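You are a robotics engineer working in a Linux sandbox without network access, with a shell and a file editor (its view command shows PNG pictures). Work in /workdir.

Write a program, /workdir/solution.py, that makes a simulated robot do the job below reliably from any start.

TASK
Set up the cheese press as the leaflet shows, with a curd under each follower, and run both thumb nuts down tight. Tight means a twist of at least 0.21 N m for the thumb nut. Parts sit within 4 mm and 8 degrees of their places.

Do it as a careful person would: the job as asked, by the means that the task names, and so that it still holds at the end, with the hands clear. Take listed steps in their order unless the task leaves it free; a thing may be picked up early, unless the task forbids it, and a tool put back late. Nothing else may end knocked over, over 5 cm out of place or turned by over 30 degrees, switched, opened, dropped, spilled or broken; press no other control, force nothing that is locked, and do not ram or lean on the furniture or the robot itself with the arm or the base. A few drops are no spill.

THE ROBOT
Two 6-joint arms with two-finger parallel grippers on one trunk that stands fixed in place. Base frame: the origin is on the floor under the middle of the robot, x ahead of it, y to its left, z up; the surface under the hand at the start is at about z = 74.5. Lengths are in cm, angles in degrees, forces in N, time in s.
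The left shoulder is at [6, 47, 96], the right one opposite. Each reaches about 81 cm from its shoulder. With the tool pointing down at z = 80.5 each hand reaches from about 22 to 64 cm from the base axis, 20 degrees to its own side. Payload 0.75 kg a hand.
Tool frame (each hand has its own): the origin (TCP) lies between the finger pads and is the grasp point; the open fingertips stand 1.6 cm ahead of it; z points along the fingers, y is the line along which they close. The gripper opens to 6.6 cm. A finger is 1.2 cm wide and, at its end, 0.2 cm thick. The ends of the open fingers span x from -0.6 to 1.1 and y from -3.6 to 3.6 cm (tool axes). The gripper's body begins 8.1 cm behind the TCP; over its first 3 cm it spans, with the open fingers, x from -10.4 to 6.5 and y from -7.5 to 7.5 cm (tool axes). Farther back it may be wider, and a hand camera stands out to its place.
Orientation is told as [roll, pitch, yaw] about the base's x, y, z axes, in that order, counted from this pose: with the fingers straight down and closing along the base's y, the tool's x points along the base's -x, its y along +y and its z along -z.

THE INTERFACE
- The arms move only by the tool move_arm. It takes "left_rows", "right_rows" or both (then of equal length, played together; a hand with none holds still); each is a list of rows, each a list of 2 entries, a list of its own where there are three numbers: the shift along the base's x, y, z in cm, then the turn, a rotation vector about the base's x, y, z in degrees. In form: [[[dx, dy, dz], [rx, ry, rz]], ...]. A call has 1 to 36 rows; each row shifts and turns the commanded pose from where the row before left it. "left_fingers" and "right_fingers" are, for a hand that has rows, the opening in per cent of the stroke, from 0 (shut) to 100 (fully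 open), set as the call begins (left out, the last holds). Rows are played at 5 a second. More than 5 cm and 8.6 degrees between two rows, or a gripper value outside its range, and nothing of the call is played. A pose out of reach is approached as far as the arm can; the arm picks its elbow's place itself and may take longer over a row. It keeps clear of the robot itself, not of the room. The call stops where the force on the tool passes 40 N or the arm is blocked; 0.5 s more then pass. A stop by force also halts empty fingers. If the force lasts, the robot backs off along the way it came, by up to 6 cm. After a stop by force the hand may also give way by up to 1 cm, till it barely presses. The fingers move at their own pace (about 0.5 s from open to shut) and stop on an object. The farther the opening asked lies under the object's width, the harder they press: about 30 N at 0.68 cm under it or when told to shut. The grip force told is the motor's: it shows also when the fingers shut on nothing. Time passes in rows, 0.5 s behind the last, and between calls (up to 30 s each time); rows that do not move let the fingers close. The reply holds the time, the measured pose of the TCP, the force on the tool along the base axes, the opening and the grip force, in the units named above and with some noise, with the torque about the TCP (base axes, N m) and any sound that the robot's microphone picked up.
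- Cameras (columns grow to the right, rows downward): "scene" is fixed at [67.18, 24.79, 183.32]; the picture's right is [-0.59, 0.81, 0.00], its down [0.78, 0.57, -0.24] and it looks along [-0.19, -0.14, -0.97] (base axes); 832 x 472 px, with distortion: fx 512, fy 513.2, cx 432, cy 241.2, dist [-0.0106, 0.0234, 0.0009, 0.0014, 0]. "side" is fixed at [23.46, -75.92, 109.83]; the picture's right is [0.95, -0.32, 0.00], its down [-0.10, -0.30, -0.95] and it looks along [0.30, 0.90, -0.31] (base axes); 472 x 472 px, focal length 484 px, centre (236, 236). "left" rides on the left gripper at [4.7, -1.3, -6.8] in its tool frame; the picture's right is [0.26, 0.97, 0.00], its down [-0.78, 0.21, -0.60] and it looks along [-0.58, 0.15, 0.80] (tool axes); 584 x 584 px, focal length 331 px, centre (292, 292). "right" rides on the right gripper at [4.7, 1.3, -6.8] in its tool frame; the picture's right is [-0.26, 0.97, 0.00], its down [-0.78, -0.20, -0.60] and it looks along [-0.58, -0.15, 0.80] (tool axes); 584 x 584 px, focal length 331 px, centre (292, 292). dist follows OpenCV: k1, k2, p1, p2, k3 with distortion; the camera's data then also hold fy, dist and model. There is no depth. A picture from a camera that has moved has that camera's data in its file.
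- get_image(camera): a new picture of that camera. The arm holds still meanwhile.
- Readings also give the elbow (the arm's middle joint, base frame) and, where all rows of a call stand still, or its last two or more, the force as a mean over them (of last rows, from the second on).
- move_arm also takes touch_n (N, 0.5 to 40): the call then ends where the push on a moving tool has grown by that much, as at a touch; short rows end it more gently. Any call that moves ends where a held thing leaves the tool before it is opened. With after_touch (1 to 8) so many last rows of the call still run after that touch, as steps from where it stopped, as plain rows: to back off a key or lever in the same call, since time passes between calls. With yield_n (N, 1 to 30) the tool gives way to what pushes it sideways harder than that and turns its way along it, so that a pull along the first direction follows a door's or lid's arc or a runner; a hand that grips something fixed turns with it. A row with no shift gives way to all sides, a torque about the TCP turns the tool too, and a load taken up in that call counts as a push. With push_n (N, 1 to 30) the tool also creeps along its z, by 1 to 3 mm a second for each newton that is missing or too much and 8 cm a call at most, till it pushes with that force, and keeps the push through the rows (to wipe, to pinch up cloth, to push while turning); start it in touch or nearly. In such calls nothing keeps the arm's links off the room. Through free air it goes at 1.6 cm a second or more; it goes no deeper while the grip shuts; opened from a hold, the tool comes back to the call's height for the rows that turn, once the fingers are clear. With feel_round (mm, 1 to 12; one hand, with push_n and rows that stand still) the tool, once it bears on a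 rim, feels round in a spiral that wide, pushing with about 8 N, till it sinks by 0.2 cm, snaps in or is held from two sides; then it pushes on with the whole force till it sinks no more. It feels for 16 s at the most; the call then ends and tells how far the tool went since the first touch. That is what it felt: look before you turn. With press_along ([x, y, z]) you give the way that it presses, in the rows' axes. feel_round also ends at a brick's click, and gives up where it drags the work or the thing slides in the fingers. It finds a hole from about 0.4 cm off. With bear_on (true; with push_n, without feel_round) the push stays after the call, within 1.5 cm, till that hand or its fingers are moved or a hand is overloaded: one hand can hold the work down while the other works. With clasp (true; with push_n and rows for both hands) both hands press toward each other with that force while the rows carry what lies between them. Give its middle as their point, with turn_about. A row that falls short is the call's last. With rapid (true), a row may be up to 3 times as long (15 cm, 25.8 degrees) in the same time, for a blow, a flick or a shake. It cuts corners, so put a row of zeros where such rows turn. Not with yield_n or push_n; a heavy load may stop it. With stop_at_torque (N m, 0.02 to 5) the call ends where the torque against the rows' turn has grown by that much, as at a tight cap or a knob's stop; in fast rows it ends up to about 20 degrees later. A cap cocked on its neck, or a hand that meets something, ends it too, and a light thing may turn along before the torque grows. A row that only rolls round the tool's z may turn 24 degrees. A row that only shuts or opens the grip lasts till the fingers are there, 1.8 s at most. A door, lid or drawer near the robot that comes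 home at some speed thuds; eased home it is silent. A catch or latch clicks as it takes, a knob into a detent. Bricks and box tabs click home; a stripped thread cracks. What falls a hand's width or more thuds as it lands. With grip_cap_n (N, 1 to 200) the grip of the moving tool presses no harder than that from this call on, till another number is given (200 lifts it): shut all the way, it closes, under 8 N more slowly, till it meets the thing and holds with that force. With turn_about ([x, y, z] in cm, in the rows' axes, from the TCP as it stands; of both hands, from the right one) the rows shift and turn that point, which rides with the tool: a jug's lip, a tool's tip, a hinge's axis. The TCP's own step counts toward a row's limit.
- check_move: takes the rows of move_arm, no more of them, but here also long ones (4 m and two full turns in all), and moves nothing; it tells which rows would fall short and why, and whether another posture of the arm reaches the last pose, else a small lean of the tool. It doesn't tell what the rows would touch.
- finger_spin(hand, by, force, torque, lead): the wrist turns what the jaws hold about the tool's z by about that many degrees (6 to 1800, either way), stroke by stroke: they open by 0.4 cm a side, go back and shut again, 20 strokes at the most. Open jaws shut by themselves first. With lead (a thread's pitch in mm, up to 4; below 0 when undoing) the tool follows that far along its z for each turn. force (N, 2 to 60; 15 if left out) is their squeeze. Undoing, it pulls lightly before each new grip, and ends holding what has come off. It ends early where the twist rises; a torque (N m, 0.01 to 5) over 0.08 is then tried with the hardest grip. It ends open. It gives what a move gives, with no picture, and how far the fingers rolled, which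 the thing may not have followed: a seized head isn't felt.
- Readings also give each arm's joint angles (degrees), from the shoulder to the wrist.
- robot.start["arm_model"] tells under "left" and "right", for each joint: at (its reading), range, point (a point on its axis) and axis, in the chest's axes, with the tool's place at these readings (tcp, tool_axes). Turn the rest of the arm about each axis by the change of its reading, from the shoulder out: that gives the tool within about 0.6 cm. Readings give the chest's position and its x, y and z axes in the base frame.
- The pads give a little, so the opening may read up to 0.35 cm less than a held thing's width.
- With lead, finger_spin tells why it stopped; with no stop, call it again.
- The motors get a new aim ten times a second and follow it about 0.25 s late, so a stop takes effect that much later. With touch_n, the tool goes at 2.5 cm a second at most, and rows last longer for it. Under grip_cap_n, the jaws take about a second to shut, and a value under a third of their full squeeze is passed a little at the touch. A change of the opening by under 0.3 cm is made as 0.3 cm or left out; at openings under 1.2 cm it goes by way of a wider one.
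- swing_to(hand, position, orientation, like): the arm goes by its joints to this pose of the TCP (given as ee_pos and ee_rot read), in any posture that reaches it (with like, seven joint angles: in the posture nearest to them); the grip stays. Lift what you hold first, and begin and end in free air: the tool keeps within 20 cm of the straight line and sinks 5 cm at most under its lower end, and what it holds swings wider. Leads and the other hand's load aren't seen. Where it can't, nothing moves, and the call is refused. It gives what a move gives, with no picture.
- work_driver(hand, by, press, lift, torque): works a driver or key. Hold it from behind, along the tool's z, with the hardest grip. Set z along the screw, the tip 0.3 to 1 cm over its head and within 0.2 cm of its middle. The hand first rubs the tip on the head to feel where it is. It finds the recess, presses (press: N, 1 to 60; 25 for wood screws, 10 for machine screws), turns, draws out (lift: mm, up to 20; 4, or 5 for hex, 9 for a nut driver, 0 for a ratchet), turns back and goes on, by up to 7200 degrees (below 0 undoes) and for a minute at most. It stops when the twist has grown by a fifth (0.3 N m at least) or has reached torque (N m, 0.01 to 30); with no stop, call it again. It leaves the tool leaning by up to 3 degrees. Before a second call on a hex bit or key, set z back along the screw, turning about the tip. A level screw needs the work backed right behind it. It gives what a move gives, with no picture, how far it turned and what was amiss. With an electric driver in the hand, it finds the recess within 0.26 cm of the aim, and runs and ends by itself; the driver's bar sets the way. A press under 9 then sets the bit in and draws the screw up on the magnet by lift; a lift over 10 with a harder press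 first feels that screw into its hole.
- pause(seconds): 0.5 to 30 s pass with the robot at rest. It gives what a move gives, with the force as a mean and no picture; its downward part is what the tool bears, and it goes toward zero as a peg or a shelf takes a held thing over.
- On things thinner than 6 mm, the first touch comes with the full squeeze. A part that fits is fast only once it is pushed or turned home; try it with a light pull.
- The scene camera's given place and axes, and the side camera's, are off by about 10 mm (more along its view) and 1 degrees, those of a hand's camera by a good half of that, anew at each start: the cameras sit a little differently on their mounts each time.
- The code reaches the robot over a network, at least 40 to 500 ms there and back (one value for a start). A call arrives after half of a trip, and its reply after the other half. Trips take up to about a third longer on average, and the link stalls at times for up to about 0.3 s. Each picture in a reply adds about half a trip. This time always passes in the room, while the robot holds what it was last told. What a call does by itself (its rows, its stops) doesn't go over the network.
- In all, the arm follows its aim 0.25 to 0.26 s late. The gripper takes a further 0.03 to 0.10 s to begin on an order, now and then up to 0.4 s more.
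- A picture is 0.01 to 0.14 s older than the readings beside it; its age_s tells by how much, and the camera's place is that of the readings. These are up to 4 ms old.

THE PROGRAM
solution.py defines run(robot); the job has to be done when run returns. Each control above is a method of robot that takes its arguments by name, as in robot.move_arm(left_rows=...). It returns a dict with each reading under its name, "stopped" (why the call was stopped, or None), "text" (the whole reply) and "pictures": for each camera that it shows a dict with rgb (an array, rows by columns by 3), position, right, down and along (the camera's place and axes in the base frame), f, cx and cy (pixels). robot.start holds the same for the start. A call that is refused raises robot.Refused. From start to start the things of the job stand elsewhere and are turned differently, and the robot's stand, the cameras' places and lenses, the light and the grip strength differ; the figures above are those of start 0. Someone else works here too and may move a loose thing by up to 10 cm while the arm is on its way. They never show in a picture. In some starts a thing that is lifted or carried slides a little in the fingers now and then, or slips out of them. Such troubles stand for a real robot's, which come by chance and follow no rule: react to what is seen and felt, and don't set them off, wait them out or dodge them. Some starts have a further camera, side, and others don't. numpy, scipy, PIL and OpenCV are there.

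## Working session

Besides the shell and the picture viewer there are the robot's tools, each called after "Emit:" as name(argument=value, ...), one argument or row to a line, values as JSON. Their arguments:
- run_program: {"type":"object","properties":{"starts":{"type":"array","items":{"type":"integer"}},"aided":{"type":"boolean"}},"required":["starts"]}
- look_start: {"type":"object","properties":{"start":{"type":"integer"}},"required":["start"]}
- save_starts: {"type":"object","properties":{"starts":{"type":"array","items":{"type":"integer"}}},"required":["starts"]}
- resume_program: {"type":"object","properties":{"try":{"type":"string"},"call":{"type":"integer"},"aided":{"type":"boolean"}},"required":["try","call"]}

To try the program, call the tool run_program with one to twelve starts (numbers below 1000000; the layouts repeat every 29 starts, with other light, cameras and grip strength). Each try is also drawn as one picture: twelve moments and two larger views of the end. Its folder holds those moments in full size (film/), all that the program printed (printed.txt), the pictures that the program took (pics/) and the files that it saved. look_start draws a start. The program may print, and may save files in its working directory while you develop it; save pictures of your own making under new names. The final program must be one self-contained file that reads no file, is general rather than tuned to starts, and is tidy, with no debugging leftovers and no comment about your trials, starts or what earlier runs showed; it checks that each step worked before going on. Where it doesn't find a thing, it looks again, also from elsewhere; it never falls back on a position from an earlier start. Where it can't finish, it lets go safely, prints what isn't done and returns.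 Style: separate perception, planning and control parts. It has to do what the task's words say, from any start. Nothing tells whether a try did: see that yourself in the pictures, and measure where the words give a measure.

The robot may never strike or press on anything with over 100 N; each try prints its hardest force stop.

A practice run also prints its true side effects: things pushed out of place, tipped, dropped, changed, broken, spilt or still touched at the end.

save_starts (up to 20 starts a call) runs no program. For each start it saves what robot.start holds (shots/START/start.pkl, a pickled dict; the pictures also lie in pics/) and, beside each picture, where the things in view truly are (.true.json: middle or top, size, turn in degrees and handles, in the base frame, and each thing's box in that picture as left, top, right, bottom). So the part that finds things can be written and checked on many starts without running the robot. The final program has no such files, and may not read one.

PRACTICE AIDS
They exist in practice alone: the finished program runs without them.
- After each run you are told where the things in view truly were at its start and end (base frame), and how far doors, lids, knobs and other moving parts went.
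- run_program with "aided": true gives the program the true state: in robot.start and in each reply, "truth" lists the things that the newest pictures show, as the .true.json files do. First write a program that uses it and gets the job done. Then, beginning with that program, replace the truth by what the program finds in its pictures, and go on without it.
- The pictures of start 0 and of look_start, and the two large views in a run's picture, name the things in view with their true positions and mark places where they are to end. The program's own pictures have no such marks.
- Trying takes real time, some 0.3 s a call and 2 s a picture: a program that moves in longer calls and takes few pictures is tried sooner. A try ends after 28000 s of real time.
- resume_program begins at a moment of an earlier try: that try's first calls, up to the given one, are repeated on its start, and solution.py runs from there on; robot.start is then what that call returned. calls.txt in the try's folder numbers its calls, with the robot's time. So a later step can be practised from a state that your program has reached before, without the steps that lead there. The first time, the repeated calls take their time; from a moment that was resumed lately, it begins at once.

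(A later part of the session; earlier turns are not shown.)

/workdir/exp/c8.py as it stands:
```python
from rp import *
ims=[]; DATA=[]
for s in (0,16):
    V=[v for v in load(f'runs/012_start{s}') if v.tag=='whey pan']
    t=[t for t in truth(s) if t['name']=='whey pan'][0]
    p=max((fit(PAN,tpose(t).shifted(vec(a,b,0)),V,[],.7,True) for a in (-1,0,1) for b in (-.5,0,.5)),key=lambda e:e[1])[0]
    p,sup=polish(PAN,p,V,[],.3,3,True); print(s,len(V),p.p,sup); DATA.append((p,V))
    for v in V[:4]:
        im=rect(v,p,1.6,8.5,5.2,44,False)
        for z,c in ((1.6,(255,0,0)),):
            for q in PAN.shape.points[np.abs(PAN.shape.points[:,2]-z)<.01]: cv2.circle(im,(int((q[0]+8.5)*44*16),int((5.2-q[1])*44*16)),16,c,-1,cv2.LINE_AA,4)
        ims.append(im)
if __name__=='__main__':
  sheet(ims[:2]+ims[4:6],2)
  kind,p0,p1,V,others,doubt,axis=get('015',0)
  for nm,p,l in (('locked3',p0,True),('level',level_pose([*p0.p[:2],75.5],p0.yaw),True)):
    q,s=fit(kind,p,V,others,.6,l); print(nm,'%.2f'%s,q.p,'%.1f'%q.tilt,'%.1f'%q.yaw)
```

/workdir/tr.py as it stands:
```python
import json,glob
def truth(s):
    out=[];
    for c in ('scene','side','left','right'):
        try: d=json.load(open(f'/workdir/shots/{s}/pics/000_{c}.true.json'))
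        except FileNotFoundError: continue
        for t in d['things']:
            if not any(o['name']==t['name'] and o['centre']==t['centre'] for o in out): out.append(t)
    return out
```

```bash
cd /workdir && cat src/50_control.py src/60_skills.py src/70_job.py
```

```text
# ======================================================================================
# CONTROL: the arms, and the skills made of their moves
# ======================================================================================

class Arm:
    """One arm: what it reads, where it truly is, and the commands that its friction asks for."""

    STICTION = vec(0.2, 0.95, 0.5, 0.5, 0.3, 0.25)
    SHOULDER = np.eye(6)[1]

    def __init__(self, hand, start):
        self.hand = hand
        self.kinematics = Kinematics((6, 47 if hand == "left" else -47, 96))
        self.load = self.hold = None
        self.read(start)
        self.command = self.kinematics.pose(self.told)
        self.eye = HandEye(self.kinematics, self.command.inverse() @ told_camera(start["pictures"][hand]))
        self.lead_up, self.lead_down = self.STICTION.copy(), -self.STICTION

    def read(self, reply):
        R = Rotation.from_euler("xyz", reply[self.hand + "_ee_rot"], degrees=True).as_matrix()
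        self.opening = reply[self.hand + "_width"]
        self.stand_at(self.kinematics.joints(Pose(reply[self.hand + "_ee_pos"], R @ Hand.DOWN)))

    def stand_at(self, told):
        self.told = told
        if self.load:
            self.load.pose = self.tool @ self.hold.inverse()

    @property
    def tool(self):
        return self.eye.tool(self.told)

    def commands(self, path):
        """Commands for a path of joint readings, in which each joint that moves is led by its friction.

        Returns the poses, the joint angles of the last one, and a pose in which the arm then rests.
        """
        lead = np.clip(self.kinematics.joints(self.command) - self.told, *self.resting_leads())
        poses = []
        for before, q in zip([self.told] + path, path):
            lead = np.where(q - before > 0.01, self.lead_up, np.where(q - before < -0.01, self.lead_down, lead))
            poses.append(self.kinematics.pose(q + lead))
        return poses, q + lead, self.kinematics.pose(q + np.clip(lead, *self.resting_leads()))

    def resting_leads(self):
        """The leads between which the joints stay where they are."""
        middle, half = (self.lead_up + self.lead_down) / 2, np.abs(self.lead_up - self.lead_down) / 2
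        return middle - 0.25 * half, middle + 0.25 * half

    def rows(self, poses):
        rows = []
        for pose in poses:
            shift, turn = pose.p - self.command.p, rotation_vector(pose.R @ self.command.R.T)
            parts = int(max(norm(shift) / 4.9, norm(turn) / 8.4)) + 1
            rows += [[(shift / parts).tolist(), (turn / parts).tolist()]] * parts
            self.command = pose
        return rows

    def learn_friction(self, before, way, aim):
        """Takes the lag that a free move has left behind its aim as the lead of the next."""
        lag = aim - self.told
        moved = (self.told - before) * np.sign(way) > 0.1
        up, down = way > 0.01, way < -0.01
        change = np.where(moved & up, lag - self.lead_up, 0) + np.where(moved & down, lag - self.lead_down, 0)
        self.lead_up += change * np.where(up, 0.7, 0.5)
        self.lead_down += change * np.where(down, 0.7, 0.5)
        self.lead_up = np.where(~moved & (way > 0.08), np.maximum(self.lead_up, lag - 0.02), self.lead_up)
        self.lead_down = np.where(~moved & (way < -0.08), np.minimum(self.lead_down, lag + 0.02), self.lead_down)

    def line(self, goal, step=2.5):
        """Joint readings along a straight way that starts and ends gently."""
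        return [self.eye.told_joints(self.tool.toward(goal, share)) for share in eased(span(self.tool, goal) / step)]

    def through(self, stations, step):
        """Joint readings along a route, slowing down at each of its stations."""
        return [a + share * (b - a) for a, b in zip(stations, stations[1:])
                for share in eased(max(span(self.eye.tool(a), self.eye.tool(b)), np.abs(b - a).max() / 2.2) / step)]

    def miss(self, q, goal, points):
        """How far points of the tool and its attitude are off at q. Up and down count less."""
        tool = self.eye.tool(q)
        sinking = unit(self.eye.tool(q + self.SHOULDER)(points) - tool(points))
        off = tool(points) - goal(points)
        off -= 0.7 * sinking * np.sum(off * sinking, axis=1, keepdims=True)
        return np.r_[off.ravel() / len(points) ** 0.5, 0.025 * rotation_vector(tool.R @ goal.R.T)]

    def nudge(self, goal, points):
        """The step toward a near goal that promises most, given that each joint that moves lands a little off."""
        now = self.miss(self.told, goal, points)
        slopes = np.array([(self.miss(self.told + 0.1 * e, goal, points) - now) / 0.1 for e in np.eye(6)]).T
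        options = []
        for chosen in itertools.product((0, 1), repeat=6):
            J = slopes * chosen
            step = -np.linalg.solve(J.T @ J + 1e-4 * np.eye(6), J.T @ now)
            options.append((np.sum((now + J @ step) ** 2) + np.sum((0.11 * J) ** 2) + 2e-4 * sum(chosen), step))
        return min(options, key=lambda option: option[0])[1]


def eased(length):
    """Shares of a way, length steps long at full speed, that starts and ends gently."""
    shares = np.linspace(0, 1, int(1.25 * length) + 3)[1:]
    return 0.5 * shares + 0.5 * shares ** 2 * (3 - 2 * shares)


class Rig:
    """Both arms and the calls to the robot."""

    STILL = [[0, 0, 0], [0, 0, 0]]

    def __init__(self, robot):
        self.robot, self.reply = robot, robot.start
        self.arms = [Arm(hand, robot.start) for hand in HANDS]
        self.eyes = [arm.eye for arm in self.arms]

    def call(self, name, **arguments):
        self.reply = getattr(self.robot, name)(**arguments)
        for arm in self.arms:
            arm.read(self.reply)
        return self.reply

    def play(self, paths, free=True, **options):
        """Moves arms along paths of joint readings; free says that they end touching nothing."""
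        before, aims, rows = {arm: arm.told for arm in paths}, {}, {}
        for arm, path in paths.items():
            poses, aims[arm], resting = arm.commands(path)
            rows[arm] = arm.rows(poses + poses[-1:] * 2 + [resting])
        length = max(len(own) for own in rows.values())
        for first in range(0, length, 36):
            part = {arm.hand + "_rows": (own + [self.STILL] * (length - len(own)))[first:first + 36] for arm, own in rows.items()}
            stopped = self.call("move_arm", **part, **options)["stopped"]
            if stopped:
                for arm in paths:
                    arm.command = arm.kinematics.pose(arm.told)
                raise Setback(f"a move was stopped: {stopped}")
        for arm, path in paths.items() if free else ():
            last_leg = path[-1] - ([before[arm]] + path)[max(0, len(path) - 4)]
            arm.learn_friction(before[arm], np.where(last_leg * (path[-1] - before[arm]) > 0, last_leg, 0), aims[arm])

    def anchor(self, arm):
        """Names the commanded pose outright, as rows only tell its changes."""
        arm.command = arm.kinematics.pose(arm.told + np.mean(arm.resting_leads(), axis=0))
        angles = Rotation.from_matrix(arm.command.R @ Hand.DOWN).as_euler("xyz", degrees=True)
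        joints = self.reply[arm.hand + "_joint angles"]
        self.call("swing_to", hand=arm.hand, position=arm.command.p.tolist(), orientation=angles.tolist(), like=joints)

    def move(self, arm, goal, step=2.0, **options):
        self.play({arm: arm.line(goal, step)}, **options)

    def settle(self, arm, goal, points, tolerance):
        """Nudges an arm until points of its tool are where they would be at the goal."""
        for _ in range(6):
            step = arm.nudge(goal, points)
            if norm(arm.miss(arm.told, goal, points)[:-3]) < tolerance or not step.any():
                break
            self.play({arm: [arm.told + step]})

    def fingers(self, arms, opening, force=200):
        """Sets the opening of the hands; 0 shuts them with that force."""
        arguments = {arm.hand + "_rows": [self.STILL] for arm in arms}
        arguments.update({arm.hand + "_fingers": float(min(100 * opening / Hand.OPEN, 100)) for arm in arms})
        self.call("move_arm", **arguments, grip_cap_n=force)

    def look(self, arm):
        view = View(self.robot.get_image(camera=arm.hand)["pictures"][arm.hand], arm.eye, arm.opening)
        arm.stand_at(view.joints)
        return view


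class Worker:
    """Carries out plans with the rig, checks them by eye and keeps the scene up to date."""

    def __init__(self, rig, scene, seats):
        self.rig, self.scene, self.seats = rig, scene, seats

    def arm_of(self, eye):
        return self.rig.arms[self.rig.eyes.index(eye)]

    def surroundings(self, arm, *but):
        """All that may be in an arm's way or in its camera's: the things and the other hand."""
        hands = [Thing(GRIPPER, other.tool) for other in self.rig.arms if other is not arm]
        return Scene(self.scene.table, self.scene.without(*but).things + hands)

    def travel(self, arm, goal, **options):
        load = arm.hold.local(arm.load.shape.skin[::len(arm.load.shape.skin) // 150 + 1]) if arm.load else ()
        route = plan_route(self.surroundings(arm, arm.load), arm.eye, arm.told, arm.eye.told_joints(goal), arm.opening, load)
        self.rig.play({arm: arm.through(route, 2.6 if arm.load else 3.6)}, **options)

    def park(self, arm):
        rest = rest_pose(arm.kinematics)
        if norm(arm.tool.p - rest.p) > 4:
            self.travel(arm, rest)

    def measure(self, arm, thing, views, doubt=0.6):
        """Measures a thing anew; what is seated in the press goes with the base."""
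        before = thing.pose
        if not refit(thing, views, self.surroundings(arm, thing).things, doubt):
            raise Setback(f"the {thing.kind.name} is not where it was")
        for seat in self.seats[1:] if thing.kind is BASE else ():
            if seat.part:
                seat.part.pose = thing.pose @ before.inverse() @ seat.part.pose

    def measure_load(self, arm, view):
        """Sees how the load lies in the fingers."""
        if not refit(arm.load, [view], self.surroundings(arm, arm.load).things, 0.5):
            raise Setback(f"the {arm.load.kind.name} is not in the fingers")
        arm.hold = arm.load.pose.inverse() @ arm.tool

    def measure_seat(self, arm, seat, views, doubt=0.6):
        if seat.host:
            for host in dict.fromkeys([self.seats[0].part, seat.host.part]):
                self.measure(arm, host, views, doubt)

    def reach(self, take):
        """Brings the open fingers round a thing, looking at it twice on the way."""
        arm, grip = self.arm_of(take.eye), GRIPS[take.thing.kind]
        self.rig.fingers([arm], Hand.OPEN)
        self.travel(arm, take.tool.backed(LOOK_BACK))
        views = [self.rig.look(arm)]
        self.measure(arm, take.thing, views)
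        self.rig.move(arm, take.tool.backed(3.0))
        views.append(self.rig.look(arm))
        self.measure(arm, take.thing, views, 0.3)
        self.rig.fingers([arm], grip.opening)
        tips = np.array([(Hand.PAD_X, end * grip.width / 2, Hand.TIP) for end in ENDS])
        self.rig.move(arm, take.tool.backed(1.6), 1.0)
        self.rig.settle(arm, take.tool.backed(1.6), tips, 0.15)
        self.rig.move(arm, take.tool.shifted(-0.05 * Z), 0.6, free=False)
        if norm(arm.tool(tips) - take.tool(tips)).max() > 0.2:
            self.rig.play({arm: [arm.told + arm.nudge(take.tool, tips)]}, free=False)
        if norm(arm.tool(tips) - take.tool(tips)).max() > 0.55:
            raise Setback(f"the fingers do not get round the {take.thing.kind.name}")

    def clench(self, arms, kind):
        grip = GRIPS[kind]
        self.rig.fingers(arms, 0, grip.force)
        for _ in range(4):
            if all(arm.opening < grip.width + 0.1 for arm in arms):
                break
            self.rig.call("pause", seconds=0.5)
        if not all(-0.6 < arm.opening - grip.width < 0.5 for arm in arms):
            raise Setback(f"the fingers have missed the {kind.name}")

    def pick(self, take):
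        """Takes a thing up and returns the take as it has turned out."""
        arm, thing = self.arm_of(take.eye), take.thing
        self.reach(take)
        self.clench([arm], thing.kind)
        thing.pose = thing.pose @ take.turn
        off_centre = arm.tool.local(thing.pose(GRIPS[thing.kind].point * (0, 1, 1) + X * take.hold.p[0]))[1]
        arm.load, arm.hold = thing, thing.pose.inverse() @ arm.tool.shifted(off_centre * arm.tool.R[:, 1])
        self.rig.move(arm, arm.tool.shifted(2 * Z), 0.8)
        self.measure_load(arm, self.rig.look(arm))
        return Take(0, arm.eye, thing, Pose(), arm.hold, take.risk)

    def put(self, carry):
        """Brings the load into its seat and lets it go."""
        arm, seat, thing = self.arm_of(carry.take.eye), carry.seat, carry.take.thing

        def tool(height):
            return (seat.pose @ carry.turn).shifted(Z * height) @ arm.hold

        self.travel(arm, tool(seat.entry + HOVER))
        views = [self.rig.look(arm)]
        self.measure_load(arm, views[0])
        if seat.host:
            self.measure_seat(arm, seat, views)
            self.thread(arm, seat, tool, views)
        self.rig.move(arm, tool(seat.release(arm.hold)), 0.7, free=False)
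        self.let_go([arm], thing.kind)
        thing.pose = seat.pose @ carry.turn
        self.rig.move(arm, arm.tool.backed(LOOK_BACK), 1.3)
        self.rig.fingers([arm], Hand.OPEN)
        views = [self.rig.look(arm)]
        self.measure_seat(arm, seat, views, 0.4)
        self.measure(arm, thing, views)

    def thread(self, arm, seat, tool, views):
        """Gets the load started in the mouth of its seat; tool gives the tool's pose for a height above the seat."""
        for attempt in range(5):
            self.rig.move(arm, tool(seat.entry + 0.9), 1.0)
            view = self.rig.look(arm)
            self.measure_load(arm, view)
            self.measure_seat(arm, seat, [views[0], view], 0.3)
            ends = ENDS if seat.kind.period == OBLONG else (0,)
            mouth = arm.hold.local([X * end * 0.82 * seat.kind.shape.radius for end in ends])
            above = arm.eye.tool(arm.eye.told_joints(tool(seat.entry)) - 0.45 * Arm.SHOULDER)
            self.rig.move(arm, above, 1.0)
            self.rig.settle(arm, above, mouth, 0.05)
            depth = min(seat.entry - seat.drop, 0.8)
            fall = arm.tool.p[2] - tool(seat.entry - depth).p[2]
            rate = arm.tool.p[2] - arm.eye.tool(arm.told + Arm.SHOULDER).p[2]
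            self.rig.play({arm: [arm.told + share * fall / rate * Arm.SHOULDER for share in (0.25, 0.5, 0.75, 1)]}, free=False)
            if arm.tool.p[2] < tool(seat.entry - 0.45 * depth).p[2] or depth < 0.4:
                return
        raise Setback(f"the {seat.kind.name} does not go into its place")

    def let_go(self, arms, kind):
        for arm in arms:
            arm.load = None
        self.rig.fingers(arms, GRIPS[kind].width + RELEASE)

    def move_base(self):
        """Lifts the base by its collars with both hands to where both can work on it."""
        base, arms = self.seats[0].part, self.rig.arms
        goal, lift, holds = plan_base_move(self.scene, self.rig.eyes, base)
        for arm, hold in zip(arms, holds):
            self.reach(Take(0, arm.eye, base, Pose(), hold, 0))
        self.clench(arms, BASE)
        start = level_pose(base.pose.p, base.pose.yaw)
        holds = [start.inverse() @ arm.tool for arm in arms]

        def follow(poses, free=True):
            self.rig.play({arm: [arm.eye.told_joints(pose @ hold) for pose in poses] for arm, hold in zip(arms, holds)}, free)

        for rows in (6, 2):
            follow([start.shifted(Z * lift * (1 - (rows - 2) / 4 * (1 - share))) for share in eased(rows)])
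        follow(base_way(start, goal, lift, int(span(start, goal) / 1.4) + 8)[1:])
        follow([goal.shifted(Z * (lift - (lift + 0.5) * share)) for share in eased(2 * lift)], free=False)
        self.let_go(arms, BASE)
        base.pose = goal
        self.rig.play({arm: arm.line(arm.tool.backed(LOOK_BACK), 1.3) for arm in arms})
        self.rig.fingers(arms, Hand.OPEN)
        for arm in arms:
            self.measure(arm, base, [self.rig.look(arm)], 1.0)


# ======================================================================================
# THE JOB
# ======================================================================================

class Job:
    """Works through the leaflet, and takes stock anew after each setback."""

    def __init__(self, robot):
        self.rig, self.worker, self.laps = Rig(robot), None, 0

    def survey(self):
        """Pictures of the whole table."""
        arms, views = self.rig.arms, []
        for poses in zip(*[survey_poses(arm.kinematics, self.laps) for arm in arms]):
            self.rig.play({arm: arm.through([arm.told, arm.eye.told_joints(pose)], 3.6) for arm, pose in zip(arms, poses)})
            views += [self.rig.look(arm) for arm in arms]
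        self.laps += 1
        return views

    def get_bearings(self):
        for arm in self.rig.arms:
            self.rig.anchor(arm)
        views = self.survey()
        calibrate(views)
        relief, things = Relief(views), []
        for kind in KINDS:
            things += search(kind, kind.count, views, relief, things)
        scene = Scene(relief.table(), things)
        things += fittings(scene.of(BOARD), scene.of(BAR)[0])
        self.worker = Worker(self.rig, scene, leaflet_seats(scene.of(BASE)[0]))

    def fill(self, seat):
        """Carries a part into a seat or nearer to it."""
        worker, scene, eyes = self.worker, self.worker.scene, self.rig.eyes
        loose = scene.without(*[other.part for other in worker.seats]).of(seat.kind)
        carry = plan_carry(scene, eyes, [find_takes(scene, eyes, thing) for thing in loose], seat)
        for arm in self.rig.arms:
            if arm.eye is not carry.take.eye:
                worker.park(arm)
        take = worker.pick(carry.take)
        carry = plan_direct(scene, [take], carry.seat)
        if carry.take is None:
            carry = plan_carry(scene, eyes, [[take]], seat)
        worker.put(carry)
        if carry.seat is seat:
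            seat.part = take.thing

    def next_step(self):
        seats = self.worker.seats
        if not seats[1].part and base_awkwardness(self.rig.eyes, [seats[0].part.pose])[0] > 25:
            self.worker.move_base()
        else:
            self.fill(next(seat for seat in seats if not seat.part))

    def do(self):
        if not self.worker:
            self.get_bearings()
        while not all(seat.part for seat in self.worker.seats[:-2]):
            self.next_step()


def run(robot):
    Job(robot).do()
```

```bash
cd /workdir && cat src/90_dev.py exp/rp.py exp/ed.py; ls exp runs
```

```text
# ---------------- practice harness (not part of the final program) ----------------
import pickle as _pickle, time as _time, traceback as _tb, os as _os, glob as _glob, copy as _copy
np.set_printoptions(precision=2, suppress=True, linewidth=200)
_LOGF = open("dev.txt", "w")
def dbg(*a): print(*a, file=_LOGF, flush=True)
class _Spy:
    def __init__(s, robot): s._r = robot; s.start = robot.start; s.Refused = robot.Refused; s.log = []; s.truth = robot.start.get("truth"); s.time = robot.start.get("time", 0); s.pics = 0
    def _strip(s, o):
        d = dict(o); d["pictures"] = {c: {k: v for k, v in p.items() if k != "rgb"} for c, p in o.get("pictures", {}).items()}
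        return d
    def __getattr__(s, name):
        f = getattr(s._r, name)
        def call(**k):
            try: o = f(**k)
            except s.Refused as e: dbg("REFUSED", name, e); raise
            s.log.append((name, k, s._strip(o)))
            if o.get("truth"): s.truth = o["truth"]
            s.time = o.get("time", s.time)
            extra = {a: b for a, b in o.items() if not a.startswith(("left_", "right_", "chest", "left joints", "right joints")) and a not in ("text", "time", "pictures", "truth", "stopped", "taken")}
            if o.get("stopped") or extra: dbg("  !call", len(s.log), name, "t", s.time, "stopped:", o.get("stopped"), extra or "")
            return o
        return call
def _registry():
    reg = {k: v for k, v in globals().items() if isinstance(v, (Kind, type)) and not k.startswith("_")}
    reg.update({k + ".shape": v.shape for k, v in reg.items() if isinstance(v, Kind)}); reg["SPY"] = SPY
    return reg
def _dump(obj, name):
    ids = {id(v): k for k, v in _registry().items() if getattr(v, "__module__", "") != "builtins" and (not isinstance(v, type) or v.__module__ == Pose.__module__)}
    class P(_pickle.Pickler):
        def persistent_id(s, o): return ids.get(id(o))
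    with open(name, "wb") as f: P(f).dump(obj)
def _load(name):
    reg = _registry()
    class U(_pickle.Unpickler):
        def persistent_load(s, k): return reg[k]
    return U(open(name, "rb")).load()
def _wrap(owner, name, after=None, before=None):
    f = owner[name] if isinstance(owner, dict) else getattr(owner, name)
    def g(*a, **k):
        memo = before(*a, **k) if before else None
        r = f(*a, **k)
        if after: after(r, memo, *a, **k)
        return r
    owner.__setitem__(name, g) if isinstance(owner, dict) else setattr(owner, name, g)
def _tag(): return "[%d %.0fs]" % (len(SPY.log), SPY.time)
_FITS = []
def _light(v): w = _copy.copy(v); w.rgb = None; return w
def _refit_after(r, memo, thing, views, others, doubt=0.6):
    d = thing.middle - memo(thing.shape.middle)
    dbg("    fit#%d %-9s n%d sup %.2f moved %s turned %s tilt %.1f at %s%s" % (len(_FITS), thing.kind.name, len(views), thing.support, d, rotation_vector(thing.pose.R @ memo.R.T).round(1), thing.pose.tilt, thing.middle, "" if r else " FAILED"))
    _FITS.append((thing.kind, memo, thing.pose, [_light(v) for v in views], [_copy.copy(o) for o in others], doubt, None))
def _look_after(view, memo, rig, arm): SPY.pics += 1; view.index = len(SPY.log)
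def _settle_after(r, memo, rig, arm, goal, points, tolerance):
    dbg("    settle %s: %d calls, miss %.2f -> %.2f off %s rot %s" % (arm.hand, len(SPY.log) - memo[0], memo[1], norm(arm.miss(arm.told, goal, points)[:-3]), (arm.tool(points) - goal(points)).mean(0), rotation_vector(arm.tool.R @ goal.R.T).round(1)))
_PLAYS = []
def _play_after(r, memo, rig, paths, free=True, **o):
    for arm, path in paths.items():
        _PLAYS.append((arm.hand, free, bool(arm.load), memo[arm.hand][0], path, memo[arm.hand][1], arm.told, len(SPY.log)))
        t = arm.eye.tool(path[-1])
        if not free or norm(arm.tool.p - t.p) > 0.45: dbg("    play %s %s rows %d free %s at %s off %s F %s" % (_tag(), arm.hand, len(path), free, arm.tool.p, arm.tool.p - t.p, rig.reply.get(arm.hand + "_contact_force")))
def _step_before(job, *a):
    _dump(job, "ck_%d.pkl" % len(SPY.log)); dbg("checkpoint", len(SPY.log), "time", SPY.time, "cpu %.0f" % _time.process_time())
def _bearings_after(r, memo, job):
    for t in job.worker.scene.things: dbg("  %-14s %s yaw %.0f tilt %.0f sup %.2f" % (t.kind.name, t.middle, t.pose.yaw, t.pose.tilt, getattr(t, "support", 0)))
    dbg("  table", job.worker.scene.table.min_bound, job.worker.scene.table.max_bound)
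    for e in job.rig.eyes: dbg("  errors", e.errors)
def _hold(t): return "%s lean %.0f roll %.0f p %s" % (t.thing.kind.name, 180 - t.hold.tilt, np.degrees(np.arcsin(t.hold.R[2, 1])), t.hold.p)
_G = globals()
_wrap(_G, "refit", _refit_after, lambda thing, *a, **k: thing.pose)
_wrap(_G, "calibrate", lambda r, m, views: (dbg("calibrate", r), _dump([_light(v) for v in views], "survey_%d.pkl" % len(SPY.log))))
_wrap(Rig, "look", _look_after)
_wrap(Rig, "play", _play_after, lambda rig, paths, *a, **k: {arm.hand: (arm.told, arm.commands(p)[1]) for arm, p in paths.items()})
_wrap(Rig, "settle", _settle_after, lambda rig, arm, goal, points, tolerance: (len(SPY.log), norm(arm.miss(arm.told, goal, points)[:-3])))
_wrap(Worker, "reach", before=lambda w, t: dbg(_tag(), "REACH", w.arm_of(t.eye).hand, _hold(t), "cost %.1f tool tilt %.0f" % (t.cost, 180 - t.tool.tilt)))
_wrap(Worker, "clench", lambda r, m, w, arms, kind: dbg("    width", [(a.opening, w.rig.reply[a.hand + "_finger_force"]) for a in arms]))
_wrap(Worker, "put", lambda r, m, w, c: dbg("    PUT off", c.seat.pose.local(c.take.thing.pose.p), "tilt %.1f" % c.take.thing.pose.tilt), lambda w, c: dbg(_tag(), "PUT", _hold(c.take), "to", c.seat.pose.p, "" if c.seat.host else "RELAY", "cost %.1f" % c.cost))
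_wrap(Job, "next_step", before=_step_before)
_wrap(Job, "get_bearings", _bearings_after)
def _resumed(robot):
    for line in open("/workdir/resume.txt").read().split():
        for ck in _glob.glob("/workdir/runs/%s/ck_*.pkl" % line):
            job = _load(ck)
            if -0.06 < robot.start["time"] - job.rig.reply["time"] < 2.5 and all(norm(np.subtract(job.rig.reply[h + "_ee_pos"], robot.start[h + "_ee_pos"])) < 0.4 for h in HANDS):
                dbg("resumed", ck); return job
    raise RuntimeError("no checkpoint for time %s" % robot.start.get("time"))
_main = _G.get("experiment", lambda job: job.do())
def run(robot):
    global SPY
    SPY = _Spy(robot); t0 = _time.time()
    try: _main(_resumed(robot) if robot.start.get("time", 1) > 0 else Job(SPY))
    except Exception: dbg("\n".join(l for l in _tb.format_exc().splitlines() if "File" in l and " in g" not in l or not l.startswith(" "))); print(_tb.format_exc().splitlines()[-1])
    finally:
        dbg("real s", round(_time.time() - t0), "cpu", round(_time.process_time()), "sim", SPY.time, "pics", SPY.pics)
        _pickle.dump((SPY._strip(robot.start), SPY.log), open("log.pkl", "wb")); _dump(_FITS, "fits.pkl"); _dump(_PLAYS, "plays.pkl")
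from ds import *
import S,glob
def _reg():
    reg={k:v for k,v in vars(S).items() if isinstance(v,(Kind,type)) and not k.startswith('_')}
    reg.update({k+'.shape':v.shape for k,v in reg.items() if isinstance(v,Kind)}); reg['SPY']=None
    return reg
def unp(f):
    reg=_reg()
    class U(pickle.Unpickler):
        def persistent_load(s,k): return reg[k]
    return U(open(f,'rb')).load()
def rdir(r): return glob.glob('/workdir/runs/%s*'%r)[0] if not r.startswith('/') else r
_order={}
def fill(r,v):
    if v.rgb is None:
        d=rdir(r)
        if d not in _order:
            log=pickle.load(open(d+'/log.pkl','rb'))[1]; idx=[i+1 for i,c in enumerate(log) if c[0]=='get_image']
            files=[f for f in sorted(glob.glob(d+'/pics/*.png'),key=lambda f:int(f.split('/')[-1].split('_')[0])) if not f.split('/')[-1].startswith('000')]
            _order[d]=dict(zip(idx,files[-len(idx):]))
        v.rgb=cv2.imread(_order[d][v.index])[...,::-1].copy()
    return v
def fits(r): return unp(rdir(r)+'/fits.pkl')
def get(r,i,F=None):
    kind,p0,p1,V,others,doubt,axis=(F or fits(r))[i]
    return kind,p0,p1,[fill(r,v) for v in V],others,doubt,axis
def full(v,things,others=(),scale=1.0):
    im=cv2.resize(v.rgb,None,fx=scale,fy=scale,interpolation=cv2.INTER_CUBIC)
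    for t,c in zip(things,((255,0,0),(0,255,0),(0,128,255))):
        for q in (v.project(t.pose(visible_edges(v,t,others)[0]))+.5)*scale-.5: cv2.circle(im,(int(q[0]*16),int(q[1]*16)),14,c,-1,cv2.LINE_AA,4)
    return im[::-1,::-1].copy()
if __name__=='__main__':
    r=sys.argv[1]; F=fits(r); ims=[]
    for a in sys.argv[2:]:
        kind,p0,p1,V,others,doubt,axis=get(r,int(a.strip('f')),F); v=V[-1]
        if a.endswith('f') or kind.shape.radius>8: im=full(v,[Thing(kind,p1),Thing(kind,p0)],others,.85)
        else:
            pts=[v.project(p(visible_edges(v,Thing(kind,p),others)[0])) for p in (p1,p0)]
            im=crop(v,p1(kind.shape.middle),kind.shape.radius*1.5,496,np.vstack(pts),[(255,0,0)]*len(pts[0])+[(0,255,0)]*len(pts[1]))
        cv2.putText(im,'%s %s'%(a,kind.name),(5,20),0,.6,(255,255,0),2); ims.append(im)
    sheet(ims,3)
def sub(f,a,b,n=1):
    import glob
    f=glob.glob('/workdir/src/%s*'%f)[0] if '/' not in f else f
    s=open(f).read(); assert a in s,(f,a); open(f,'w').write(s.replace(a,b,n))
def between(f,a,b,new):
    import glob
    f=glob.glob('/workdir/src/%s*'%f)[0] if '/' not in f else f
    s=open(f).read(); i=s.index(a); j=s.index(b,i) if b else len(s); open(f,'w').write(s[:i]+new+s[j:])
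exp:
a1.py
a10.py
a11.py
a12.py
a13.py
a14.py
a15.py
a16.py
a2.py
a3.py
a4.py
a5.py
a6.py
a7.py
a8.py
a9.py
b1.py
b10.py
b11.py
b2.py
b3.py
b4.py
b5.py
b6.py
b7.py
b8.py
b9.py
c1.py
c2.py
c3.py
c4.py
c5.py
c6.py
c7.py
c8.py
c9.py
cal.py
cal_old.py
cal_v2.py
dim.py
ds.py
e1.py
e2.py
e3.py
e4.py
e5.py
e6.py
e7.py
ed.py
ev.py
kin.py
lib.py
pl.py
ref.py
rp.py
sfm.py
sv.py

runs:
003_start5
004_start0
005_start0
006_start0
006_start1
006_start19
007_start1
008_start1
009_start1
010_start0
011_start0
011_start1
011_start10
011_start12
011_start13
011_start14
011_start16
011_start2
011_start23
011_start27
011_start4
011_start9
012_start0
012_start16
013_start0
014_start0
015_start0
```

View /workdir/start0/pics/000_scene.png

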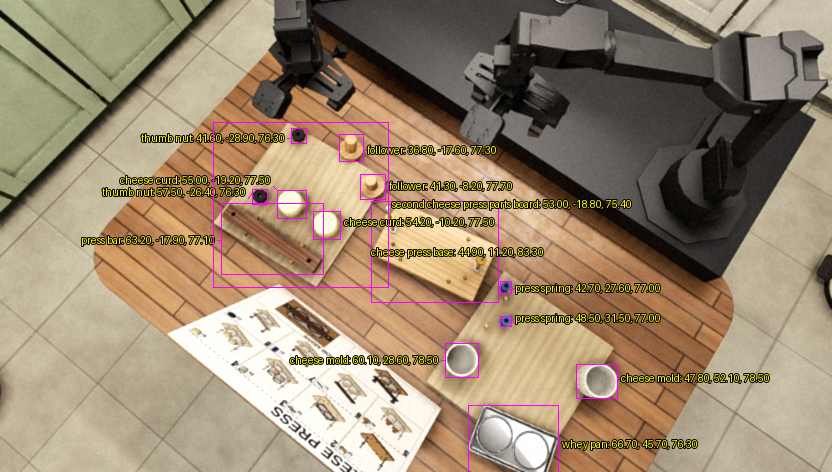

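```bash
cd /workdir && cat runs/015_start0/dev.txt; cat exp/ds.py exp/c9.py; export OMP_NUM_THREADS=1; python exp/rp.py 015_start0 0f 1f 2f; ls runs/015_start0 runs/015_start0/pics
```

```text
resumed /workdir/runs/013_start0/ck_72.pkl
checkpoint 0 time 166.1 cpu 1
    play [1 172s] right rows 19 free True at [ 33.21 -47.12 101.49] off [ 0.21 -0.12  0.49] F [-0.8, 1.0, -3.3]
[1 172s] REACH left whey pan lean 5 roll -5 p [0.3  4.46 2.1 ] cost 0.2 tool tilt 2
    play [3 180s] left rows 28 free True at [61.25 45.49 84.97] off [0.2  0.38 0.26] F [8.1, 0.3, 0.6]
    fit#0 whey pan  n1 sup 0.55 moved [-0.12  0.15 -0.32] turned [  6.5 -13.7  -0.6] tilt 12.4 at [65.54 46.05 75.89]
    play [5 183s] left rows 6 free True at [59.95 45.03 78.61] off [-0.19  0.13 -0.5 ] F [7.1, -0.5, -3.7]
    fit#1 whey pan  n2 sup 0.48 moved [-0.    0.01  0.01] turned [0. 0. 0.] tilt 12.4 at [65.54 46.05 75.9 ]
    play [8 187s] left rows 3 free True at [60.87 45.05 78.22] off [ 0.35 -0.02  0.44] F [3.7, -0.8, 2.3]
    settle left: 2 calls, miss 0.25 -> 0.11 off [ 0.07  0.08 -0.05] rot [ 0.5  0.1 -0.1]
    play [11 192s] left rows 5 free False at [61.4  45.11 77.34] off [ 0.43 -0.14  1.14] F [-5.3, 0.3, 7.2]
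    play [12 194s] left rows 1 free False at [61.39 45.09 77.32] off [ 0.41 -0.15  1.06] F [-0.3, -1.4, 8.8]
Traceback (most recent call last):
  File "solution.py", line 1821, in run
  File "solution.py", line 1817, in <lambda>
  File "solution.py", line 1725, in do
  File "solution.py", line 1719, in next_step
  File "solution.py", line 1706, in fill
  File "solution.py", line 1586, in pick
  File "solution.py", line 1571, in reach
<run_path>.Setback: the fingers do not get round the whey pan
real s 26 cpu 2 sim 193.7 pics 2
import sys,pickle,time; sys.path.insert(0,'/workdir')
from S import *
from tr import truth
np.set_printoptions(precision=2,suppress=True,linewidth=200)
def load(d):
    sh=pickle.load(open(d+'/shots.pkl','rb')); er=pickle.load(open(d+'/errors.pkl','rb'))
    eyes=[HandEye(Kinematics((6,y,96)),None) for y in (47,-47)]
    for e,x in zip(eyes,er): e.errors=x; e.stand=Pose(er[2],er[3])
    V=[]
    for s in sh:
        e=eyes[int(s[0])]; e.told_mount=e.told_mount or e.kinematics.pose(s[1]).inverse()@told_camera(s[2]); v=View(s[2],e,s[3] if len(s)>3 else 6.6)
        v.tag=s[4] if len(s)>4 else 'survey'; v.hand=HANDS[int(s[0])]
        if len(s)>5: v.right=eyes[1].tool(s[5])
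        V.append(v)
    return V
def sheet(ims,cols,out='/workdir/v/a.png'):
    h=max(i.shape[0] for i in ims); w=max(i.shape[1] for i in ims); cols=min(cols,len(ims)); rows=(len(ims)+cols-1)//cols
    m=np.zeros((rows*h,cols*w,3),np.uint8)
    for k,i in enumerate(ims): m[k//cols*h:k//cols*h+i.shape[0],k%cols*w:k%cols*w+i.shape[1]]=i
    cv2.imwrite(out,m[...,::-1])
def crop(v,p,rad,size=300,pts=(),cols=None):
    c=v.project(np.array(p,float)); r=rad*v.f[0]/norm(v.camera.p-p); s=size/2/r
    M=np.array([[-s,0,size/2+s*c[0]],[0,-s,size/2+s*c[1]]])
    im=cv2.warpAffine(v.rgb,M,(size,size),flags=cv2.INTER_CUBIC)
    for k,q in enumerate(pts):
        q=M@[*q,1]; cv2.circle(im,(int(q[0]*16),int(q[1]*16)),16,(255,0,0) if cols is None else tuple(int(x) for x in cols[k]),-1,cv2.LINE_AA,4)
    return im
SH={'whey pan':PAN,'cheese mold':MOLD,'press spring':SPRING,'cheese curd':CURD,'follower':FOLLOWER,'thumb nut':NUT,'press bar':BAR,'cheese press base':BASE,'first cheese press parts board':BOARD,'second cheese press parts board':BOARD}
def tpose(t): return level_pose(vec(*t['centre'])-Z*t['size'][2]/2,t['yaw'])
def overlay(v,th,rad=None,size=310,others=(),at=None):
    p,_=visible_edges(v,th,others); return crop(v,th.middle if at is None else at,rad or th.shape.radius*1.15,size,v.project(th.pose(p)))
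def rect(v,pose,z,hx,hy,res=40,grid=True):
    xs,ys=np.arange(-hx,hx,1/res),np.arange(hy,-hy,-1/res); P=np.stack([*np.meshgrid(xs,ys),np.full((len(ys),len(xs)),z)],-1)
    im=cv2.remap(v.rgb,v.project(pose(P)).astype(np.float32),None,cv2.INTER_CUBIC)
    if grid:
        for a in range(-int(hx),int(hx)+1):
            for b in range(-int(hy),int(hy)+1): cv2.circle(im,(int((a+hx)*res),int((hy-b)*res)),2 if a%5==0 and b%5==0 else 1,(0,0,255),-1)
    return im
from c8 import *
kind,p0,p1,V,others,doubt,axis=get('013',6); DATA.append((fit(PAN,level_pose([*p0.p[:2],75.5],p0.yaw),V,[],.6,True)[0],V))
def prof(pts,tang):
    # mean edge strength at model points
    S_=[]
    for p,V in DATA:
        for v in V:
            w=p(pts); ok=v.shows(w)&~Thing(PAN,p).hides(v.camera.p,w+Z*max(.3,.95-pts[0,2]))
            if ok.sum()<5: continue
            px=v.project(w[ok]); t=unit(v.project(w[ok]+.01*tang[ok]@p.R.T)-px); m,c,_=find_edges(v,px,t,1.0); S_.append(c*np.exp(-.5*(m/.7)**2))
    return np.concatenate(S_).mean()
a=np.linspace(0,2*np.pi,60,endpoint=False); o=np.c_[np.cos(a),np.sin(a),0*a]
rs=np.arange(2.9,3.75,.04); zs=np.arange(1.1,-.05,-.05)
M=np.array([[prof(np.vstack([r*o+vec(e*RING_X,0,z) for e in ENDS]),np.vstack([np.cross(Z,o)]*2)) for r in rs] for z in zs])
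print('    ',' '.join('%3d'%round(r*100) for r in rs))
for z,row in zip(zs,M): print('%.2f'%z,' '.join('%3d'%(100*x) for x in row))
runs/015_start0:
calls.txt
ck_0.pkl
dev.txt
film
film.png
fits.pkl
log.pkl
pics
plays.pkl
printed.txt
solution.py

runs/015_start0/pics:
090_right.json
090_right.png
095_left.json
095_left.png
097_left.json
097_left.pngTraceback (most recent call last):
  File "/workdir/exp/rp.py", line 35, in <module>
    kind,p0,p1,V,others,doubt,axis=get(r,int(a.strip('f')),F); v=V[-1]
                                   ~~~^^^^^^^^^^^^^^^^^^^^^^^
  File "/workdir/exp/rp.py", line 25, in get
    kind,p0,p1,V,others,doubt,axis=(F or fits(r))[i]
                                   ~~~~~~~~~~~~~~^^^
IndexError: list index out of range
```

```bash
cd /workdir && export OMP_NUM_THREADS=1; cat exp/c8.py; sed -i 's/zs=np.arange(1.1,-.05,-.05)/zs=np.arange(1.7,-.05,-.07)/' exp/c9.py; python exp/c9.py | tail -28; python exp/rp.py 015_start0 0f 1f
```

```text
from rp import *
ims=[]; DATA=[]
for s in (0,16):
    V=[v for v in load(f'runs/012_start{s}') if v.tag=='whey pan']
    t=[t for t in truth(s) if t['name']=='whey pan'][0]
    p=max((fit(PAN,tpose(t).shifted(vec(a,b,0)),V,[],.7,True) for a in (-1,0,1) for b in (-.5,0,.5)),key=lambda e:e[1])[0]
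    p,sup=polish(PAN,p,V,[],.3,3,True); print(s,len(V),p.p,sup); DATA.append((p,V))
    for v in V[:4]:
        im=rect(v,p,1.6,8.5,5.2,44,False)
        for z,c in ((1.6,(255,0,0)),):
            for q in PAN.shape.points[np.abs(PAN.shape.points[:,2]-z)<.01]: cv2.circle(im,(int((q[0]+8.5)*44*16),int((5.2-q[1])*44*16)),16,c,-1,cv2.LINE_AA,4)
        ims.append(im)
if __name__=='__main__':
  sheet(ims[:2]+ims[4:6],2)
  kind,p0,p1,V,others,doubt,axis=get('015',0)
  for nm,p,l in (('locked3',p0,True),('level',level_pose([*p0.p[:2],75.5],p0.yaw),True)):
    q,s=fit(kind,p,V,others,.6,l); print(nm,'%.2f'%s,q.p,'%.1f'%q.tilt,'%.1f'%q.yaw)
0 6 [65.67 45.85 75.62] 0.5055840682181516
16 6 [61.57 39.89 75.46] 0.523035462299119
     290 294 298 302 306 310 314 318 322 326 330 334 338 342 346 350 354 358 362 366 370 374
1.70  18  20  23  23  21  21  22  25  25  25  28  28  29  28  28  26  25  24  22  21  21  21
1.63  17  18  21  23  23  22  21  24  28  29  29  29  31  32  29  26  27  23  22  21  20  19
1.56  17  17  19  21  22  22  23  24  29  32  32  31  34  34  30  29  27  23  21  20  20  19
1.49  16  16  17  19  20  19  22  25  30  35  35  35  37  36  32  30  28  23  22  21  20  18
1.42  18  17  16  17  18  17  19  24  30  37  38  38  41  39  35  33  27  22  22  21  19  18
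1.35  21  21  18  17  18  15  15  20  29  36  42  42  40  40  41  37  30  23  20  18  17  17
1.28  20  23  23  20  20  16  14  17  24  29  44  51  36  36  46  44  35  24  20  17  15  15
1.21  16  21  26  26  25  22  17  18  18  20  40  52  38  33  47  48  40  27  20  17  15  15
1.14  13  16  22  27  30  31  27  23  15  15  30  47  39  34  44  49  44  31  22  18  15  16
1.07  12  12  16  21  28  37  43  32  17  13  25  36  36  35  42  45  44  36  28  21  17  16
1.00  15  13  13  16  23  35  50  44  23  19  23  26  32  36  40  39  39  37  31  25  22  18
0.93  17  16  15  18  21  30  45  45  34  26  24  23  28  34  36  33  36  38  32  28  24  21
0.86  14  18  20  21  25  30  36  39  38  32  28  25  27  33  33  30  33  39  33  27  24  22
0.79  12  16  21  26  32  35  32  32  34  33  30  27  29  32  32  29  32  37  34  27  23  21
0.72  10  12  17  26  36  42  38  29  29  30  29  28  30  31  31  31  33  35  33  27  23  20
0.65   9  10  13  20  31  47  47  33  27  28  26  27  29  29  30  34  36  33  30  27  24  21
0.58  10  11  11  14  24  40  50  41  31  29  26  26  27  28  29  35  37  32  27  27  26  22
0.51  12  12  12  14  18  28  43  47  37  31  29  26  25  28  31  34  35  30  25  27  27  23
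0.44  11  14  15  15  16  20  31  42  41  34  32  28  26  28  31  33  32  28  26  27  27  24
0.37  11  14  16  17  17  17  23  34  38  36  34  32  29  29  31  32  31  29  26  25  24  24
0.30  11  13  16  18  17  17  20  27  33  35  34  34  31  30  30  30  30  29  27  25  23  23
0.23  11  12  14  17  17  18  20  24  29  32  32  33  32  31  30  29  28  28  28  26  24  23
0.16  10  11  14  15  16  17  19  23  27  30  30  30  33  32  31  28  27  27  27  26  25  24
0.09  10  12  13  14  16  17  19  22  26  27  28  28  31  32  31  27  26  26  26  26  26  25
0.02  10  12  13  14  15  16  18  21  24  25  26  28  29  30  30  27  25  26  25  25  25  25
```

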